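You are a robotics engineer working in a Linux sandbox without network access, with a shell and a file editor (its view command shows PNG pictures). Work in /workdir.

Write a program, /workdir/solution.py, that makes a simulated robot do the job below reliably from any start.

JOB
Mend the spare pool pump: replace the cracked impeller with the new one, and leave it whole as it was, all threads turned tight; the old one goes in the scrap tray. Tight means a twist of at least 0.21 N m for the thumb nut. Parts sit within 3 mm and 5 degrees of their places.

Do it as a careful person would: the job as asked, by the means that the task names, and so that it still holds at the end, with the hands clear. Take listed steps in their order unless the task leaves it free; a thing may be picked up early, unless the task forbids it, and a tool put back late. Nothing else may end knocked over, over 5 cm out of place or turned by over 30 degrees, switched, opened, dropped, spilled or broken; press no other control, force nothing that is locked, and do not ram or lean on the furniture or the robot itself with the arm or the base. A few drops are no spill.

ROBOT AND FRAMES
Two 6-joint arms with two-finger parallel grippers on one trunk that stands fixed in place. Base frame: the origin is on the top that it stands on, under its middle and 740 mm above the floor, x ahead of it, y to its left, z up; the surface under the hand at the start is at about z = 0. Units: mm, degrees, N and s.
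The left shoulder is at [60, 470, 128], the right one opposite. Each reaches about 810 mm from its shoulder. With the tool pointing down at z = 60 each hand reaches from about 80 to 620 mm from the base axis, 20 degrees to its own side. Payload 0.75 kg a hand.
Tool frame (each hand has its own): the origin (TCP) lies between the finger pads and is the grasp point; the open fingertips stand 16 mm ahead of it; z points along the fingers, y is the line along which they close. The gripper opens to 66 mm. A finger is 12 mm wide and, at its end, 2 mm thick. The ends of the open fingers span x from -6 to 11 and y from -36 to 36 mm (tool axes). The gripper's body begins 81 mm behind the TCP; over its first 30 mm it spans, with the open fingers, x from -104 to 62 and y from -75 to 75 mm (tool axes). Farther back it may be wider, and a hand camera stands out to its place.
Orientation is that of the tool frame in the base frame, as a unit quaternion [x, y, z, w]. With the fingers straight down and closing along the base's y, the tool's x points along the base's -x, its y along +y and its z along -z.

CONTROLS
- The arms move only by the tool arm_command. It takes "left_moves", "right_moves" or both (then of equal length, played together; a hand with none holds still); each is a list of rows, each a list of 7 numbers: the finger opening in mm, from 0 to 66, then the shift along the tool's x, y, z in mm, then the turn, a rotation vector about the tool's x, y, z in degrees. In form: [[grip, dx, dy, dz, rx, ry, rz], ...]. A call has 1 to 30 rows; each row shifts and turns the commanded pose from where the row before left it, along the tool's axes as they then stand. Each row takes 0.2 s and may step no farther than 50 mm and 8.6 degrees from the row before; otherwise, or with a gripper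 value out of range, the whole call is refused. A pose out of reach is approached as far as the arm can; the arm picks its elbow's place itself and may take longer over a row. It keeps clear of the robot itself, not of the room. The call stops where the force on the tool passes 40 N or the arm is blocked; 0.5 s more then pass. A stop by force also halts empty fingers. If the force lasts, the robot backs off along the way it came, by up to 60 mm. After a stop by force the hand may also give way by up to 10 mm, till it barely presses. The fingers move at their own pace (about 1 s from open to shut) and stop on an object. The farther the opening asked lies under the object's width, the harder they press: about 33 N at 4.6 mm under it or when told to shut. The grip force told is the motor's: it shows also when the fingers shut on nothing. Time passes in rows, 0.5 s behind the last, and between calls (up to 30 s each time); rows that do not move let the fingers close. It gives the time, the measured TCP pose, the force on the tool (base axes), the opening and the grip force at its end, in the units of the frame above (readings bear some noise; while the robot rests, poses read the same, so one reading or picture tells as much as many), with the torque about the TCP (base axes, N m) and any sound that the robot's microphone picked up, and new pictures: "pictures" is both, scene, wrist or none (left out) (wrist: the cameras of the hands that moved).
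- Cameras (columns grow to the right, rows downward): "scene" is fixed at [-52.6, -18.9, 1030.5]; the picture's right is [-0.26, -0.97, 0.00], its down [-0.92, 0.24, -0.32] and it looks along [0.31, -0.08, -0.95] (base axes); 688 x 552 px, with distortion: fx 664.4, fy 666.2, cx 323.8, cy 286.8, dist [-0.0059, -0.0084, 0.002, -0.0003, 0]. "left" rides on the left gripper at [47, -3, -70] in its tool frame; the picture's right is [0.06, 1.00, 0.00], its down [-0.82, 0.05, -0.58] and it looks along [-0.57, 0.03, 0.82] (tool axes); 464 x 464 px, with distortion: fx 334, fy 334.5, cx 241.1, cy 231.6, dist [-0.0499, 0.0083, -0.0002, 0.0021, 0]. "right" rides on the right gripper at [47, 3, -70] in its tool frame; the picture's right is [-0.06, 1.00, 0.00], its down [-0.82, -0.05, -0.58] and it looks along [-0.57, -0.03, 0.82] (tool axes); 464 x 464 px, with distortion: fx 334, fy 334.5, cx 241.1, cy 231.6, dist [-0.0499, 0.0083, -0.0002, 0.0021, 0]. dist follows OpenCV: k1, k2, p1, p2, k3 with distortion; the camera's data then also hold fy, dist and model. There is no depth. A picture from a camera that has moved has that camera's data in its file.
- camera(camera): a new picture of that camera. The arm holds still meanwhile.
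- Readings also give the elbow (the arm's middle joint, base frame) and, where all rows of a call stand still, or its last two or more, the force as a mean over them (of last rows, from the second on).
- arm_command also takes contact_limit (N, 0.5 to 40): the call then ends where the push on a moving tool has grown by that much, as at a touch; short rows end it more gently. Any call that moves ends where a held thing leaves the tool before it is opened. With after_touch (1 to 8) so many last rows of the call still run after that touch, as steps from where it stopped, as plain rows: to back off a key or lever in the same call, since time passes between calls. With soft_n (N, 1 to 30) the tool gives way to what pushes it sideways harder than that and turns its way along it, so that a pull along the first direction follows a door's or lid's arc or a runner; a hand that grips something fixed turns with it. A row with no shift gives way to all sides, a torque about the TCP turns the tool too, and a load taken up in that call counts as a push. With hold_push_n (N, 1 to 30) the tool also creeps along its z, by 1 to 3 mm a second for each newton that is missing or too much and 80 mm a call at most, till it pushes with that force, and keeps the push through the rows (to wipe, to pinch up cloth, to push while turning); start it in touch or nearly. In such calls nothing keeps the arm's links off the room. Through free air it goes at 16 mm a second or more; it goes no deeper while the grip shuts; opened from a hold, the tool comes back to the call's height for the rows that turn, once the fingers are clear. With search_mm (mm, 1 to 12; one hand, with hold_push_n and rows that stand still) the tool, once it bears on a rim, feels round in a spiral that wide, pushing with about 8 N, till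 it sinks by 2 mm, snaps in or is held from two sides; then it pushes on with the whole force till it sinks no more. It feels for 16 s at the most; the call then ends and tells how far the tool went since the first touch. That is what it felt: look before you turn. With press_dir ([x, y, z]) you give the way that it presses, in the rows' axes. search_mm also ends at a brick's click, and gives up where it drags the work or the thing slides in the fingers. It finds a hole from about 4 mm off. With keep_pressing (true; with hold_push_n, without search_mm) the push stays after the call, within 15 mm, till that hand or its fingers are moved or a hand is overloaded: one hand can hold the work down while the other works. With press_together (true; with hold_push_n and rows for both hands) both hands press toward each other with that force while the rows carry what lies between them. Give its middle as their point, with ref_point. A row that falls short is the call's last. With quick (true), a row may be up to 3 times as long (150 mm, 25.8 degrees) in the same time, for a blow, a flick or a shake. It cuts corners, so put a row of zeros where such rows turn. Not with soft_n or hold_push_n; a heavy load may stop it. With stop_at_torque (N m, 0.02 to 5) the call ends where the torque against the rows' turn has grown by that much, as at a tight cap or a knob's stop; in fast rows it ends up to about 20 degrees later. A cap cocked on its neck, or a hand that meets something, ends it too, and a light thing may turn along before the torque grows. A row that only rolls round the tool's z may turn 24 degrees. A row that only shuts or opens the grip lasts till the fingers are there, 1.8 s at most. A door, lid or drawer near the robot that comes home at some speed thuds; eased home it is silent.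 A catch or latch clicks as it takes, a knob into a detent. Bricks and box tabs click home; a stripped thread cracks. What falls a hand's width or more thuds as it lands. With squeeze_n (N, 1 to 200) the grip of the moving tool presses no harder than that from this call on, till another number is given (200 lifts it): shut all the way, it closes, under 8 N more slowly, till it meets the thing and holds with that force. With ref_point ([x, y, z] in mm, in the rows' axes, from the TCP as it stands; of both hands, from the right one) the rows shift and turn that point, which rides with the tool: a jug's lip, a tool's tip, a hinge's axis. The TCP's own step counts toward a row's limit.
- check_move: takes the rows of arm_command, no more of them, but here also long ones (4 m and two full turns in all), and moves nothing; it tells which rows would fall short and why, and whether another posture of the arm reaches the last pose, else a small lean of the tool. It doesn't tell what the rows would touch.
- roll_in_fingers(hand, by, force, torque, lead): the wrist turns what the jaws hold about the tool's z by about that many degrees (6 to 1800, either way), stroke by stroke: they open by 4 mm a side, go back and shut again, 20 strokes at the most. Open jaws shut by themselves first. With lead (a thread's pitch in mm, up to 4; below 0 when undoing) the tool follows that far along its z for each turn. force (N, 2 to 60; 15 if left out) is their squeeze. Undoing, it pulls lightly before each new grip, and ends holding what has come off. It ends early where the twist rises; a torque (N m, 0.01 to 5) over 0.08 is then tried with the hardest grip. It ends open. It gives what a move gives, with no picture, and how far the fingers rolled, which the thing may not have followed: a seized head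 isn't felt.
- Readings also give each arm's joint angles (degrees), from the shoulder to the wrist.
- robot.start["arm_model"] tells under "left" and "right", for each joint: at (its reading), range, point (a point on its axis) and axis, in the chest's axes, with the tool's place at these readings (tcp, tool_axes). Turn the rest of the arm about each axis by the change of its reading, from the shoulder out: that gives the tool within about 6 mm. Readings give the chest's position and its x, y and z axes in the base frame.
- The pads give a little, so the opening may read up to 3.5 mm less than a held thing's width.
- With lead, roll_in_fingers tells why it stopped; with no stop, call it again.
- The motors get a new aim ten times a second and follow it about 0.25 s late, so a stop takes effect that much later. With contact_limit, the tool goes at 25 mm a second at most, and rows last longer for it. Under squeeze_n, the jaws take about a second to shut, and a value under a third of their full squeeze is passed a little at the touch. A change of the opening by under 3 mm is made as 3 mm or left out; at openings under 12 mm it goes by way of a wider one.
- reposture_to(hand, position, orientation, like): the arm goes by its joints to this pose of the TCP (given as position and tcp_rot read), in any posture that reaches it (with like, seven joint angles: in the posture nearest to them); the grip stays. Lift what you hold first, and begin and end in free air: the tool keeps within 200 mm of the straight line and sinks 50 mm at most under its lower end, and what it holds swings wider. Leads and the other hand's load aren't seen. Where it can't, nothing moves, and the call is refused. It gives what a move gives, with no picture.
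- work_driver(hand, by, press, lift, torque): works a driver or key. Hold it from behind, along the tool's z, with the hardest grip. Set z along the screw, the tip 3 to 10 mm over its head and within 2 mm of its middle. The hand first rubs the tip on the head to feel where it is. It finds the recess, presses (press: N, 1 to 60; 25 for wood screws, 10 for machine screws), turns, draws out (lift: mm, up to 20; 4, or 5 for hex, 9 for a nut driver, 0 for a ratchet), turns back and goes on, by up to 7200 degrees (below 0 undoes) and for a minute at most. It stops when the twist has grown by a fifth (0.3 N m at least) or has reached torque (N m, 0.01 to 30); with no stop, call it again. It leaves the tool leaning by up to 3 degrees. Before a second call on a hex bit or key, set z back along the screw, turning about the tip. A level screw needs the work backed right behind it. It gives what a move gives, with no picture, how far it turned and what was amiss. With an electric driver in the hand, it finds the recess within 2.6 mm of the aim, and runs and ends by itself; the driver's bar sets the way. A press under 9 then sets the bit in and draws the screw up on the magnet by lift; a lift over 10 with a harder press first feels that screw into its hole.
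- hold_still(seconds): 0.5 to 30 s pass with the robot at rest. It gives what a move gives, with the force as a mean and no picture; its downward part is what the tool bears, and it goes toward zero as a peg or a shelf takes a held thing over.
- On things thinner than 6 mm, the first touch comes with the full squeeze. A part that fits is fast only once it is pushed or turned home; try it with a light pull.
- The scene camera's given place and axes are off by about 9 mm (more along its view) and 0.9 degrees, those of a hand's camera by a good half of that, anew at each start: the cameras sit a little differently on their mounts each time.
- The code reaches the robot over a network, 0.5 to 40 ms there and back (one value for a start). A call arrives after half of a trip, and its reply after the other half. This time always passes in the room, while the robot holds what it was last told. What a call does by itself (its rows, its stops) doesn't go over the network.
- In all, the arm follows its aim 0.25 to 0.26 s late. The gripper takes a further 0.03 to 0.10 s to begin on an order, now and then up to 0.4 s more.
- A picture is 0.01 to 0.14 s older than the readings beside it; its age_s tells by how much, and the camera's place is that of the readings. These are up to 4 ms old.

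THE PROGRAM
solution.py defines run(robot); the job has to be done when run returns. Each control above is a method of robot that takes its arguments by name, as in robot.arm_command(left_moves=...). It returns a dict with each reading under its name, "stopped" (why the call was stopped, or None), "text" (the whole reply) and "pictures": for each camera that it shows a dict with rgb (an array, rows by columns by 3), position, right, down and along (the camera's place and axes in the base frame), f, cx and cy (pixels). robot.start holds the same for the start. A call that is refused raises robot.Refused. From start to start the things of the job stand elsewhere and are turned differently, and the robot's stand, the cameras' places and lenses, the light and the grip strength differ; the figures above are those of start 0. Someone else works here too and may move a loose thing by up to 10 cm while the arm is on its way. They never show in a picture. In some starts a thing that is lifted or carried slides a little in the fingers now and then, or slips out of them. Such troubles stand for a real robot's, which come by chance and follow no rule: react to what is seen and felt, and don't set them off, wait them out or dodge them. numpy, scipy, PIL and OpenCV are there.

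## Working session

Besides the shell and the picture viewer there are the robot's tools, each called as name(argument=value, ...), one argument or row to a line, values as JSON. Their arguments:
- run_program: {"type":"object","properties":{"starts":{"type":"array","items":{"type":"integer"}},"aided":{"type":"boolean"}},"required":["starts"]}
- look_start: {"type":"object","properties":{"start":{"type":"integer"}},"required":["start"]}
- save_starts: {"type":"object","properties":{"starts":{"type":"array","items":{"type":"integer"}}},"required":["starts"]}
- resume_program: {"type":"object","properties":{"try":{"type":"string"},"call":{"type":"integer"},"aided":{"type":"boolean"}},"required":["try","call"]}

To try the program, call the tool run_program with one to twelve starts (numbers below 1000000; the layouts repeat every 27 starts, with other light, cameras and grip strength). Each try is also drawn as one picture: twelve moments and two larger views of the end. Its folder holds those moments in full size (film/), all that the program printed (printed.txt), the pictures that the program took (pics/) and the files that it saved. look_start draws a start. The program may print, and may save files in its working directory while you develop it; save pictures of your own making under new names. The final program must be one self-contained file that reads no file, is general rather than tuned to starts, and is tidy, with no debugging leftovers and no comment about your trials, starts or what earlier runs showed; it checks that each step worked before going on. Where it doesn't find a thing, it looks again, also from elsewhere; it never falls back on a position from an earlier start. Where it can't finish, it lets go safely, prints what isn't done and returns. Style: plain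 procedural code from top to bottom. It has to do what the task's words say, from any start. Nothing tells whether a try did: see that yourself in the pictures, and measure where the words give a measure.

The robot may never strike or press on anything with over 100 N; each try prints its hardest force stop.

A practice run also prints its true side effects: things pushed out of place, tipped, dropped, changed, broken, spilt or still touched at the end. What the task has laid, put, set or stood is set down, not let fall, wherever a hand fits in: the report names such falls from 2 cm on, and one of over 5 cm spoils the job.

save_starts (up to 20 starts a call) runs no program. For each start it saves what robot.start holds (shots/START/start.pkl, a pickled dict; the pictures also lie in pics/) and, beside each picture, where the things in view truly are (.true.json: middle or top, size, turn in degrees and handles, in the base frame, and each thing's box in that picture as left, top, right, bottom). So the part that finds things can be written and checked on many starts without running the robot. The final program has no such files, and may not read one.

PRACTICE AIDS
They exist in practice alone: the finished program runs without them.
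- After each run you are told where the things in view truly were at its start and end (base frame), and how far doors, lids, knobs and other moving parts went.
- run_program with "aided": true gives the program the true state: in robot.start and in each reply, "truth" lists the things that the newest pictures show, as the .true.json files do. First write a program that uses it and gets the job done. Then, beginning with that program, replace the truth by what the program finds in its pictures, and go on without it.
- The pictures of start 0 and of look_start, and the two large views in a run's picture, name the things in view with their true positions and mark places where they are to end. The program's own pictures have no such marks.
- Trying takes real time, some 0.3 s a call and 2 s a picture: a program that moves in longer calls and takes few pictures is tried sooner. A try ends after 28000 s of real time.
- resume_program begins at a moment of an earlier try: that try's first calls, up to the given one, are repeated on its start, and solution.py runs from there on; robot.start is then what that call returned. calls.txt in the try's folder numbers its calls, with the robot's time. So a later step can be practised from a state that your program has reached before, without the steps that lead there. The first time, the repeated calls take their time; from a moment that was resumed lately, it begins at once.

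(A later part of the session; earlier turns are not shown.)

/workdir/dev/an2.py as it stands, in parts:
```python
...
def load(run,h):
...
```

```bash
cd /workdir/dev; cat p6_nuts.py p7_job.py t14.py; ls ../runs/025_start0; cat ../runs/025_start0/printed.txt | tail -20
```

```text
# ---------------------------------------------------------------- thumb nuts

NUT_OPEN = 43.0


def nut_grip(hand, name):
    """How the hand works a nut: its tilt, the place on its pads, and half of its stroke about the stud."""
    stud = PARTS[name]["seat"][0]
    grips = [(0, PAD * [0, 1, 1], half) for half in (164, 152)]
    grips += [(tilt, PAD, half) for half in range(80, 23, -4) for tilt in range(3, 28, 3)]
    for tilt, pad, half in sorted(grips, key=lambda grip: 1.5 * grip[0] - grip[2]):
        hold = hold_for(NUT, 0, tilt, pad)
        if all(reaches(hand, *tool_for(*turned_to(hand, at_height(stud, z), np.eye(3), hold, turn), hold), -1)
               for z in (NUT["foot"], NUT["entry"] + 5) for turn in (-half, 0, half)):
            return tilt, pad, half
    raise Trouble("the %s is out of reach" % name)


def stroke(hand, foot, hold, start, end):
    """The joint settings that turn the hand about a nut from one heading to another."""
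    step = 23.5 if length(hold[0][:2]) < 1e-3 else 8.0
    return [joints_for(hand, *tool_for(*turned_to(hand, foot, np.eye(3), hold, turn), hold))
            for turn in np.linspace(start, end, int(np.ceil(abs(end - start) / step)) + 1)]


def regrip(robot, hand, name, foot, hold, start, end):
    """Opens the fingers, turns them back round the nut and shuts them again."""
    path = stroke(hand, foot, hold, start, end)
    ARM[hand]["q"], ARM[hand]["lean"] = path[0], np.zeros(6)
    play(robot, hand, path[:1] + path + path[-1:], [ARM[hand]["grip"]] + [NUT_OPEN] * len(path) + [0])
    note("  regrip", opening(hand), lag(hand))  # DEV
    if NOW["stopped"] or not holds(hand, name) or length(lag(hand)[:2]) > 4.5:
        raise Trouble("the fingers have lost the " + name)


def comes_off(robot, hand):
    """Pulls lightly on the held nut; tells whether it follows."""
    height = true_pose(hand)[0][2]
    shift_by(robot, hand, UP * (6 + lag(hand)[2]), 3)
    note("  pull", true_pose(hand)[0][2] - height)  # DEV
    return true_pose(hand)[0][2] - height > 3


def twist(hand):
    """The torque with which the hand's last joint turns clockwise, its own friction included."""
    return -float(np.dot(NOW[hand + "_torque"], read_pose(hand)[1][:, 2]))


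def nut_hold(hand, name, tilt, pad):
    part = PARTS[name]
    return hold_for(NUT, bearing(part["at"] - SHOULDER[hand]) - bearing(part["rot"][:, 0]), tilt, pad)


def unscrew(robot, hand, name):
    """Turns a nut back, stroke by stroke, till a light pull lifts it off its stud."""
    part = PARTS[name]
    tilt, pad, half = nut_grip(hand, name)
    hold, heading = nut_hold(hand, name, tilt, pad), 0
    note("UNSCREW", name, tilt, half)  # DEV
    come_round(robot, hand, name, hold)
    note("  seen-model", part["at"] - part["seat"][0])  # DEV
    while part["at"][2] < NUT["entry"]:
        foot = at_height(part["seat"][0], part["at"][2])
        regrip(robot, hand, name, foot, hold, heading, -half)
        play(robot, hand, stroke(hand, foot, hold, -half, half)[1:])
        part["at"], heading = foot + UP * half / 180, half
        note("stroke", part["at"][2], opening(hand), lag(hand), twist(hand), dev_truth(name, foot))  # DEV
        if part["at"][2] > NUT["foot"] + 4 and holds(hand, name) and comes_off(robot, hand):
            part["hold"], part["where"], ARM[hand]["held"] = hold, "hand", name
            shift_by(robot, hand, 6 * UP, 3)
            return
    raise Trouble("the %s doesn't come off" % name)


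def start_thread(robot, hand, name):
    """Puts the held nut on its stud and turns it with a light push, till a light pull no longer lifts it."""
    part, stud = PARTS[name], PARTS[name]["seat"][0]
    half = min(nut_grip(hand, name)[2], 150)
    at, rot = turned_to(hand, at_height(stud, NUT["entry"] + 12), np.eye(3), part["hold"], half)
    travel(robot, hand, *tool_for(at, rot, part["hold"]))
    check_hold(robot, hand, name)
    if not all(within_range(q, -4) for q in stroke(hand, at_height(stud, NUT["entry"]), part["hold"], half, -half)):
        raise Trouble("the %s sits askew in the fingers" % name)
    for attempt in range(8):
        heading = half if attempt == 0 else -half
        feel_in(robot, hand, name, *turned_to(hand, stud, np.eye(3), part["hold"], heading), NUT["entry"] + 3, NUT["entry"] - 2)
        foot = at_height(stud, held_pose(hand, name)[0][2])
        if attempt:
            regrip(robot, hand, name, foot, part["hold"], -half, half)
        play(robot, hand, stroke(hand, foot - 3 * UP, part["hold"], half, -half))
        note("start", attempt, held_pose(hand, name)[0][2], lag(hand), twist(hand), dev_truth(name, foot))  # DEV
        if not comes_off(robot, hand):
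            relax(robot, hand)
            return let_go(robot, hand, name, "pump")
    raise Trouble("the thread doesn't take the " + name)


def tighten(robot, hand, name):
    """Runs a started nut down till it bears, and twists it tight."""
    part, stud = PARTS[name], PARTS[name]["seat"][0]
    tilt, pad, half = nut_grip(hand, name)
    hold, heading, free = nut_hold(hand, name, tilt, pad), 0, [0.12]
    come_round(robot, hand, name, hold)
    z = part["at"][2]
    note("RUN DOWN", name, part["at"] - stud)  # DEV
    while free[-1] < np.median(free) + 0.11:
        if z < NUT["foot"] - 3:
            raise Trouble("the %s doesn't come to bear" % name)
        foot = at_height(stud, max(z, NUT["foot"]))
        regrip(robot, hand, name, foot, hold, heading, half)
        turns = np.linspace(half, -half, 2 if z - half / 180 > NUT["foot"] + 1.1 else int(half / 11.8) + 2)
        for before, heading in zip(turns, turns[1:]):
            play(robot, hand, stroke(hand, foot, hold, before, heading)[1:])
            z -= (before - heading) / 360
            free.append(twist(hand))
            note("  down", z, heading, free[-1], opening(hand), dev_truth(name, foot))  # DEV
            if free[-1] >= np.median(free) + 0.11:
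                break
    part["at"], hold = stud, nut_hold(hand, name, tilt, PAD)
    start = min(half, 32)
    for attempt in range(2):
        regrip(robot, hand, name, stud, hold, heading, start)
        for heading in np.arange(start - 8, -start - 1, -8):
            play(robot, hand, stroke(hand, stud, hold, heading, heading))
            note("  tight", heading, twist(hand) - np.median(free), opening(hand), lag(hand), dev_truth(name, stud))  # DEV
    set_grip(robot, hand, NUT_OPEN)
    shift_by(robot, hand, 26 * UP, 8)
    part["where"] = "done"


# ---------------------------------------------------------------- the job

NUTS = ["first nut", "second nut", "third nut", "fourth nut"]


def prepare(robot):
    """Learns where the hands truly are, and where the pump, the new impeller, the tray and the bare table are."""
    add_part("new impeller", IMPELLER, "lost")
    add_part("scrap tray", TRAY, "lost")
    for hand in SIDE:
        go_home(robot, other(hand))
        calibrate(robot, hand)
        survey(robot, hand)
    for name in ("new impeller", "scrap tray"):
        if PARTS[name]["where"] == "lost":
            search(robot, name)
    for name, stud in zip(NUTS, studs(JOB["pump"], JOB["yaw"], NUT["foot"])):
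        add_part(name, NUT, "pump", stud)
    for name, kind in (("housing", HOUSING), ("diffuser", DIFFUSER), ("old impeller", IMPELLER)):
        add_part(name, kind, "pump", at_height(JOB["pump"], kind["foot"]), JOB["yaw"])
    finish_map()


def take_off(robot, name):
    """Takes a part off the pump and stands it on the table."""
    part = PARTS[name]
    hand = nearer_hand(part["seat"][0])
    if part["where"] == "pump":
        if part["kind"] is NUT:
            unscrew(robot, hand, name)
        else:
            pick(robot, hand, name)
        park(robot, hand, name, nearer_hand(PARTS["scrap tray"]["at"]) if name == "old impeller" else hand)
    if part["where"] == "lost":
        search(robot, name)


def scrap(robot, name):
    """Sets the old impeller down in the tray, and looks that it lies there."""
    part, tray = PARTS[name], PARTS["scrap tray"]
    for attempt in range(2):
        search(robot, "scrap tray")
        if part["where"] == "lost":
            search(robot, name)
        off = (part["at"] - tray["at"]) @ tray["rot"]
        note("in tray?", off)  # DEV
        if np.abs(off[:2]).max() < 26 and off[2] < 10:
            part["where"] = "done"
            return
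        if attempt == 0:
            hand = nearer_hand(tray["at"])
            fetch(robot, hand, name)
            set_down(robot, hand, name, *best_turn(hand, name, at_height(tray["at"], 4), "scrap tray")[1])
    raise Trouble("the old impeller isn't in the tray")


def put_in(robot, name):
    """Fits the new impeller, the diffuser or the housing; one that doesn't sit is lifted and fitted again."""
    hand = nearer_hand(JOB["pump"])
    fetch(robot, hand, name, True)
    fit(robot, hand, name)
    if not sits(robot, hand, name):
        raise Trouble("the %s isn't in its seat" % name)
    PARTS[name]["where"] = "done"


def screw_on(robot, name):
    hand = nearer_hand(PARTS[name]["seat"][0])
    if PARTS[name]["where"] != "pump":
        fetch(robot, hand, name, True)
        start_thread(robot, hand, name)
    tighten(robot, hand, name)


def free_hands(robot):
    """After a mishap: puts down what a hand still carries, and lets go of all else."""
    for hand, arm in ARM.items():
        name = arm.get("held")
        if name and PARTS[name]["where"] == "hand":
            if holds(hand, name):
                park(robot, hand, name)
                continue
            PARTS[name]["at"], PARTS[name]["where"] = at_height(held_pose(hand, name)[0], 0), "lost"
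        arm.pop("held", None)
        if arm["grip"] == 0:
            adopt_pose(hand)
            set_grip(robot, hand, min(opening(hand) + 15, 66))


def insist(robot, step, name):
    for attempt in range(5):
        try:
            free_hands(robot)
            return step(robot, name)
        except Trouble as trouble:
            print("%s: %s." % (name.capitalize(), trouble))
            note("TROUBLE", step.__name__, name, trouble)  # DEV
            if DEV.get("strict"): checkpoint("trouble"); raise SystemExit  # DEV
    raise Trouble("the %s can't be dealt with" % name)


STEPS = ([(take_off, name) for name in NUTS + ["housing", "diffuser", "old impeller"]] + [(scrap, "old impeller")]
         + [(put_in, name) for name in ("new impeller", "diffuser", "housing")]
         + [(screw_on, NUTS[i]) for i in (0, 2, 1, 3)])
RESUME = None
def run(robot):
    DEV['strict'] = True
    first = 0
    if RESUME:
        restore(RESUME[0], 's%d' % RESUME[1]); NOW.update(robot.start); first = RESUME[1]
    else:
        start_arms(robot); prepare(robot)
    for i, (step, name) in list(enumerate(STEPS))[first:]:
        checkpoint('s%d' % i)
        if name == "new impeller": PARTS[name]["seat"], PARTS[name]["was out"] = PARTS["old impeller"]["seat"], True
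        insist(robot, step, name)
    for hand in SIDE: go_home(robot, hand)
calls.txt
film
film.png
notes.txt
pics
printed.txt
solution.py
state_s0.pkl
state_s1.pkl
state_s10.pkl
state_s11.pkl
state_s12.pkl
state_s13.pkl
state_s14.pkl
state_s2.pkl
state_s3.pkl
state_s4.pkl
state_s5.pkl
state_s6.pkl
state_s7.pkl
state_s8.pkl
state_s9.pkl
views
```

View /workdir/runs/025_start0/film.png

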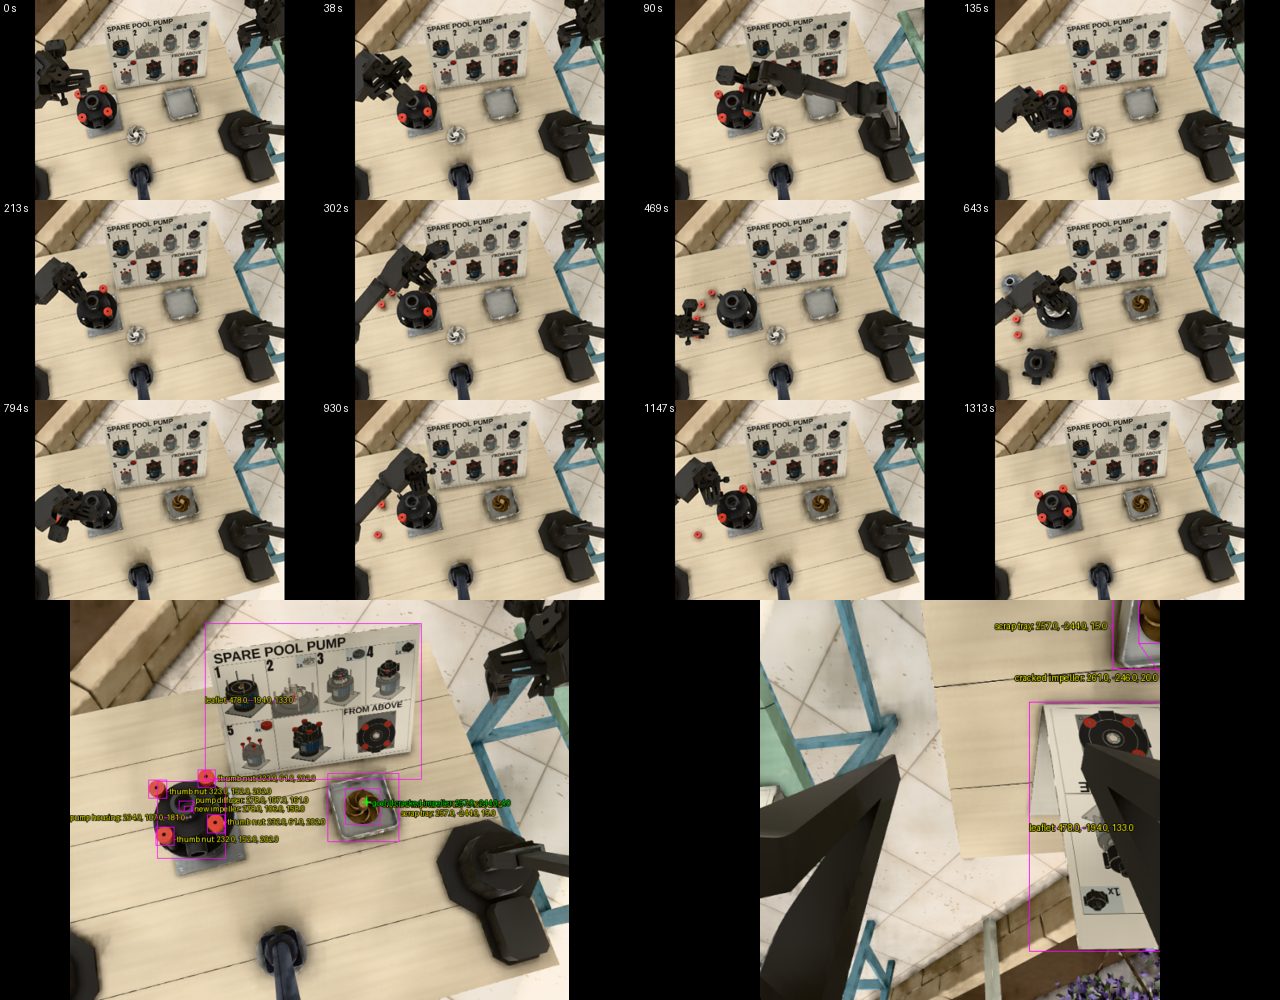

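```bash
cd /workdir/dev; cat vm.py tools.py | head -80; ls ../runs/025_start0/views | head -40; ls ../shots | head -40; ls ../runs
```

```text
#!/usr/bin/env python3
# vm.py cols scale gamma patterns...
import sys; sys.path.insert(0,'/workdir/dev')
from tools import *
fs=[f for p in sys.argv[4:] for f in sorted(glob.glob(p))]
ims=[]
for f in fs:
    im=draw(vload(f),[],float(sys.argv[2]),gamma=float(sys.argv[3])); cv2.putText(im,f.split('/')[-1][:-4],(3,12),0,0.45,(0,255,0),1); ims.append(im)
save(ims,int(sys.argv[1]))
import sys,glob; sys.path.insert(0,'/workdir/dev')
import lib
from lib import *
lib.note=lambda *a:print(*[("%.2f" % v if isinstance(v, (float, np.floating)) else v) for v in a])
from PIL import Image
def vload(f,state=None):
    v,A,J=pickle.load(open(f,'rb'))
    if state: A,_,J,_=pickle.load(open(state,'rb'))
    ARM.update(A); JOB.update(J)
    if v['hand'] and state:
        a=A[v['hand']]; v=corrected(v,a['offset'],a['shift'],a['mount'])
    return v
def circ(c,r,z,n=72):
    t=np.linspace(0,2*np.pi,n); return at_height(c,z)+r*np.c_[np.cos(t),np.sin(t),0*t]
def draw(v,curves,scale=3,crop=None,gamma=1.0,dots=True):
    im=cv2.resize((255*(v['rgb']/255.)**gamma).astype(np.uint8),None,fx=scale,fy=scale,interpolation=cv2.INTER_CUBIC)
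    cols=[(0,255,0),(0,255,255),(255,255,0),(255,0,255),(80,160,255),(255,128,0),(255,255,255)]
    for i,c in enumerate(curves):
        uv=(project(v,c)+0.5)*scale-0.5
        for u in uv:
            if np.all(np.abs(u)<5000): cv2.circle(im,(int(round(u[0])),int(round(u[1]))),1,cols[i%7],-1)
    if crop: im=im[crop[1]*scale:crop[3]*scale,crop[0]*scale:crop[2]*scale]
    return im
def save(ims,cols=3,name='/workdir/pics/m.png'):
    h=max(i.shape[0] for i in ims); w=max(i.shape[1] for i in ims)
    W=np.zeros((h*((len(ims)+cols-1)//cols),w*min(cols,len(ims)),3),np.uint8)
    for k,i in enumerate(ims): W[h*(k//cols):h*(k//cols)+i.shape[0],w*(k%cols):w*(k%cols)+i.shape[1]]=i
    Image.fromarray(W).save(name)
def fitcirc(vs,c,r,z,gamma=0.5,win=3,img=None,arc=None):
    """refine r,z of a circle with known centre by edge strength over views"""
    G=[]
    for v in vs:
        g=gaussian_filter((img(v) if img else brightness(v)**gamma),0.8); G.append(np.hypot(*np.gradient(g)))
    best=[]
    for rr in r+np.arange(-win,win,0.2):
        for zz in z+np.arange(-win,win,0.2):
            best.append((sum(np.sqrt(sample(g,project(v,circ(c,rr,zz)))).mean() for v,g in zip(vs,G)),rr,zz))
    return np.array(max(best))
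def rect(v,c,yaw,z,half=50,res=0.125,gamma=0.7,grid=10):
    u,w=np.meshgrid(np.arange(-half,half,res),-np.arange(-half,half,res))
    P=at_height(c,z)+np.stack([u,w,0*u],-1)@rot_z(yaw).T
    uv=project(v,P).astype(np.float32)
    im=cv2.remap((255*(v['rgb']/255.)**gamma).astype(np.uint8),uv[...,0],uv[...,1],cv2.INTER_CUBIC)
    if grid:
        for a in np.arange(-(half//grid)*grid,half,grid):
            for b in np.arange(-(half//grid)*grid,half,grid):
                cv2.drawMarker(im,(int((a+half)/res),int((half-b)/res)),(0,255,0) if a and b else (255,0,0),cv2.MARKER_CROSS,5)
    return im
def overlay(v,kind,at,rot,scale=2,gamma=0.7):
    s=in_sight(v,kind,at,rot); P=at+kind['points']@rot.T
    return draw(v,[P[s],P[:0],P[:0],P[~s]],scale,gamma=gamma)
def ang(rot): return bearing(rot[:,0])
def tiltv(rot): return np.degrees(rot[:2,2])
0003_pump.pkl
0005_calib.pkl
0007_calib.pkl
0009_calib.pkl
0011_calib.pkl
0013_calib.pkl
0015_calib.pkl
0017_calib.pkl
0019_calib.pkl
0021_calib.pkl
0023_survey.pkl
0025_survey.pkl
0027_survey.pkl
0029_survey.pkl
0033_pump.pkl
0035_calib.pkl
0037_calib.pkl
0039_calib.pkl
0041_calib.pkl
0043_calib.pkl
0045_calib.pkl
0047_calib.pkl
0049_calib.pkl
0051_calib.pkl
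0053_survey.pkl
0055_survey.pkl
0057_survey.pkl
0059_survey.pkl
0062_hover.pkl
0065_around.pkl
0086_held.pkl
0095_parked.pkl
0097_hover.pkl
0100_around.pkl
0125_held.pkl
0134_parked.pkl
0136_hover.pkl
0140_around.pkl
0164_held.pkl
0172_parked.pkl
0
1
10
11
12
13
14
15
16
17
18
19
2
20
21
22
23
24
25
26
3
4
5
6
7
8
9
003_start3
004_start3
004_start5
004_start8
005_start4
006_start0
006_start12
006_start6
006_start9
007_start0
007_start2
008_start0
008_start2
009_start0
010_start0
011_start0
012_start0
013_start0
014_start0
015_start0
016_start0
017_start0
018_start0
019_start0
020_start1
020_start15
020_start2
020_start23
020_start5
020_start6
021_start0
022_start0
023_start0
024_start0
025_start0
```

```bash
cd /workdir/dev; python3 vm.py 4 1 0.6 '../runs/025_start0/views/00[0-2]*_[pc][ua]*.pkl' '../runs/025_start0/views/0227*' '../runs/025_start0/views/0209*'; python3 - <<'E'
import json,glob
for s in range(27):
    t=json.load(open(glob.glob(f'/workdir/shots/{s}/pics/*scene*.true.json')[0]))
    t=t if isinstance(t,list) else t.get('things',t)
    print(s,[(x['name'][:9],x['centre'][:2],x.get('yaw')) for x in t if x['name'] in('pump housing','new impeller','scrap tray','leaflet')])
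E
```

```text
0 [('new impel', [168.0, -18.0], -116.0), ('pump hous', [264.0, 106.0], -90.0), ('scrap tra', [257.0, -244.0], -90.0), ('leaflet', [478.0, -194.0], -95.0)]
1 [('new impel', [200.0, 110.0], 84.0), ('pump hous', [334.0, 106.0], -90.0), ('scrap tra', [328.0, -244.0], -90.0)]
2 [('new impel', [264.0, -77.0], -75.0), ('pump hous', [370.0, 71.0], -90.0), ('scrap tra', [363.0, -279.0], -90.0), ('leaflet', [609.0, -193.0], -83.0)]
3 [('new impel', [212.0, -18.0], 155.0), ('pump hous', [334.0, 106.0], -90.0), ('scrap tra', [328.0, -244.0], -90.0), ('leaflet', [549.0, -198.0], -103.0)]
4 [('new impel', [203.0, 17.0], -28.0), ('pump hous', [370.0, 71.0], -90.0), ('scrap tra', [363.0, -279.0], -90.0)]
5 [('new impel', [190.0, -68.0], -46.0), ('pump hous', [334.0, -35.0], -90.0), ('leaflet', [528.0, -317.0], -98.0), ('scrap tra', [328.0, -385.0], -90.0)]
6 [('new impel', [111.0, -115.0], 162.0), ('pump hous', [264.0, 35.0], -90.0), ('leaflet', [492.0, -287.0], -82.0), ('scrap tra', [257.0, -315.0], -90.0)]
7 [('new impel', [268.0, -30.0], -119.0), ('pump hous', [334.0, 106.0], -90.0), ('scrap tra', [328.0, -244.0], -90.0)]
8 [('new impel', [192.0, 2.0], 160.0), ('pump hous', [370.0, 71.0], -90.0), ('scrap tra', [363.0, -279.0], -90.0)]
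9 [('new impel', [146.0, -81.0], 54.0), ('pump hous', [334.0, 35.0], -90.0), ('scrap tra', [328.0, -315.0], -90.0), ('leaflet', [540.0, -297.0], -75.0)]
10 [('new impel', [203.0, 47.0], 132.0), ('pump hous', [334.0, 106.0], -90.0), ('scrap tra', [328.0, -244.0], -90.0)]
11 [('new impel', [192.0, -68.0], 140.0), ('pump hous', [334.0, 106.0], -90.0), ('scrap tra', [328.0, -244.0], -90.0), ('leaflet', [525.0, -217.0], -77.0)]
12 [('new impel', [213.0, -21.0], 158.0), ('pump hous', [370.0, 71.0], -90.0), ('scrap tra', [363.0, -279.0], -90.0), ('leaflet', [583.0, -225.0], -88.0)]
13 [('new impel', [266.0, -64.0], -144.0), ('pump hous', [334.0, 106.0], -90.0), ('scrap tra', [328.0, -244.0], -90.0)]
14 [('new impel', [134.0, -35.0], 39.0), ('pump hous', [264.0, 106.0], -90.0), ('scrap tra', [257.0, -244.0], -90.0), ('leaflet', [474.0, -154.0], -102.0)]
15 [('new impel', [196.0, -232.0], 142.0), ('pump hous', [334.0, -35.0], -90.0), ('scrap tra', [328.0, -385.0], -90.0), ('leaflet', [578.0, -341.0], -98.0)]
16 [('new impel', [193.0, -25.0], 27.0), ('pump hous', [334.0, -35.0], -90.0), ('scrap tra', [328.0, -385.0], -90.0), ('leaflet', [588.0, -332.0], -97.0)]
17 [('new impel', [186.0, -24.0], 127.0), ('pump hous', [334.0, 106.0], -90.0), ('scrap tra', [328.0, -244.0], -90.0)]
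18 [('new impel', [252.0, -17.0], -40.0), ('pump hous', [334.0, 106.0], -90.0), ('scrap tra', [328.0, -244.0], -90.0)]
19 [('new impel', [261.0, -7.0], 4.0), ('pump hous', [334.0, 106.0], -90.0), ('scrap tra', [328.0, -244.0], -90.0), ('leaflet', [556.0, -206.0], -102.0)]
20 [('new impel', [234.0, -92.0], -32.0), ('pump hous', [334.0, 35.0], -90.0), ('scrap tra', [328.0, -315.0], -90.0)]
21 [('new impel', [187.0, -127.0], -74.0), ('pump hous', [264.0, 35.0], -90.0), ('scrap tra', [257.0, -315.0], -90.0), ('leaflet', [496.0, -283.0], -86.0)]
22 [('new impel', [154.0, -252.0], -21.0), ('pump hous', [334.0, -35.0], -90.0), ('scrap tra', [328.0, -385.0], -90.0), ('leaflet', [564.0, -353.0], -83.0)]
23 [('new impel', [185.0, 160.0], -172.0), ('pump hous', [334.0, 35.0], -90.0), ('leaflet', [578.0, -282.0], -93.0), ('scrap tra', [201.0, -197.0], -150.0)]
24 [('new impel', [134.0, -64.0], -158.0), ('pump hous', [264.0, 35.0], -90.0), ('scrap tra', [257.0, -315.0], -90.0), ('leaflet', [498.0, -201.0], -86.0)]
25 [('new impel', [196.0, -21.0], 24.0), ('pump hous', [334.0, 106.0], -90.0), ('scrap tra', [328.0, -244.0], -90.0), ('leaflet', [547.0, -176.0], -107.0)]
26 [('new impel', [167.0, -56.0], 142.0), ('pump hous', [334.0, 106.0], -90.0), ('scrap tra', [328.0, -244.0], -90.0)]
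```

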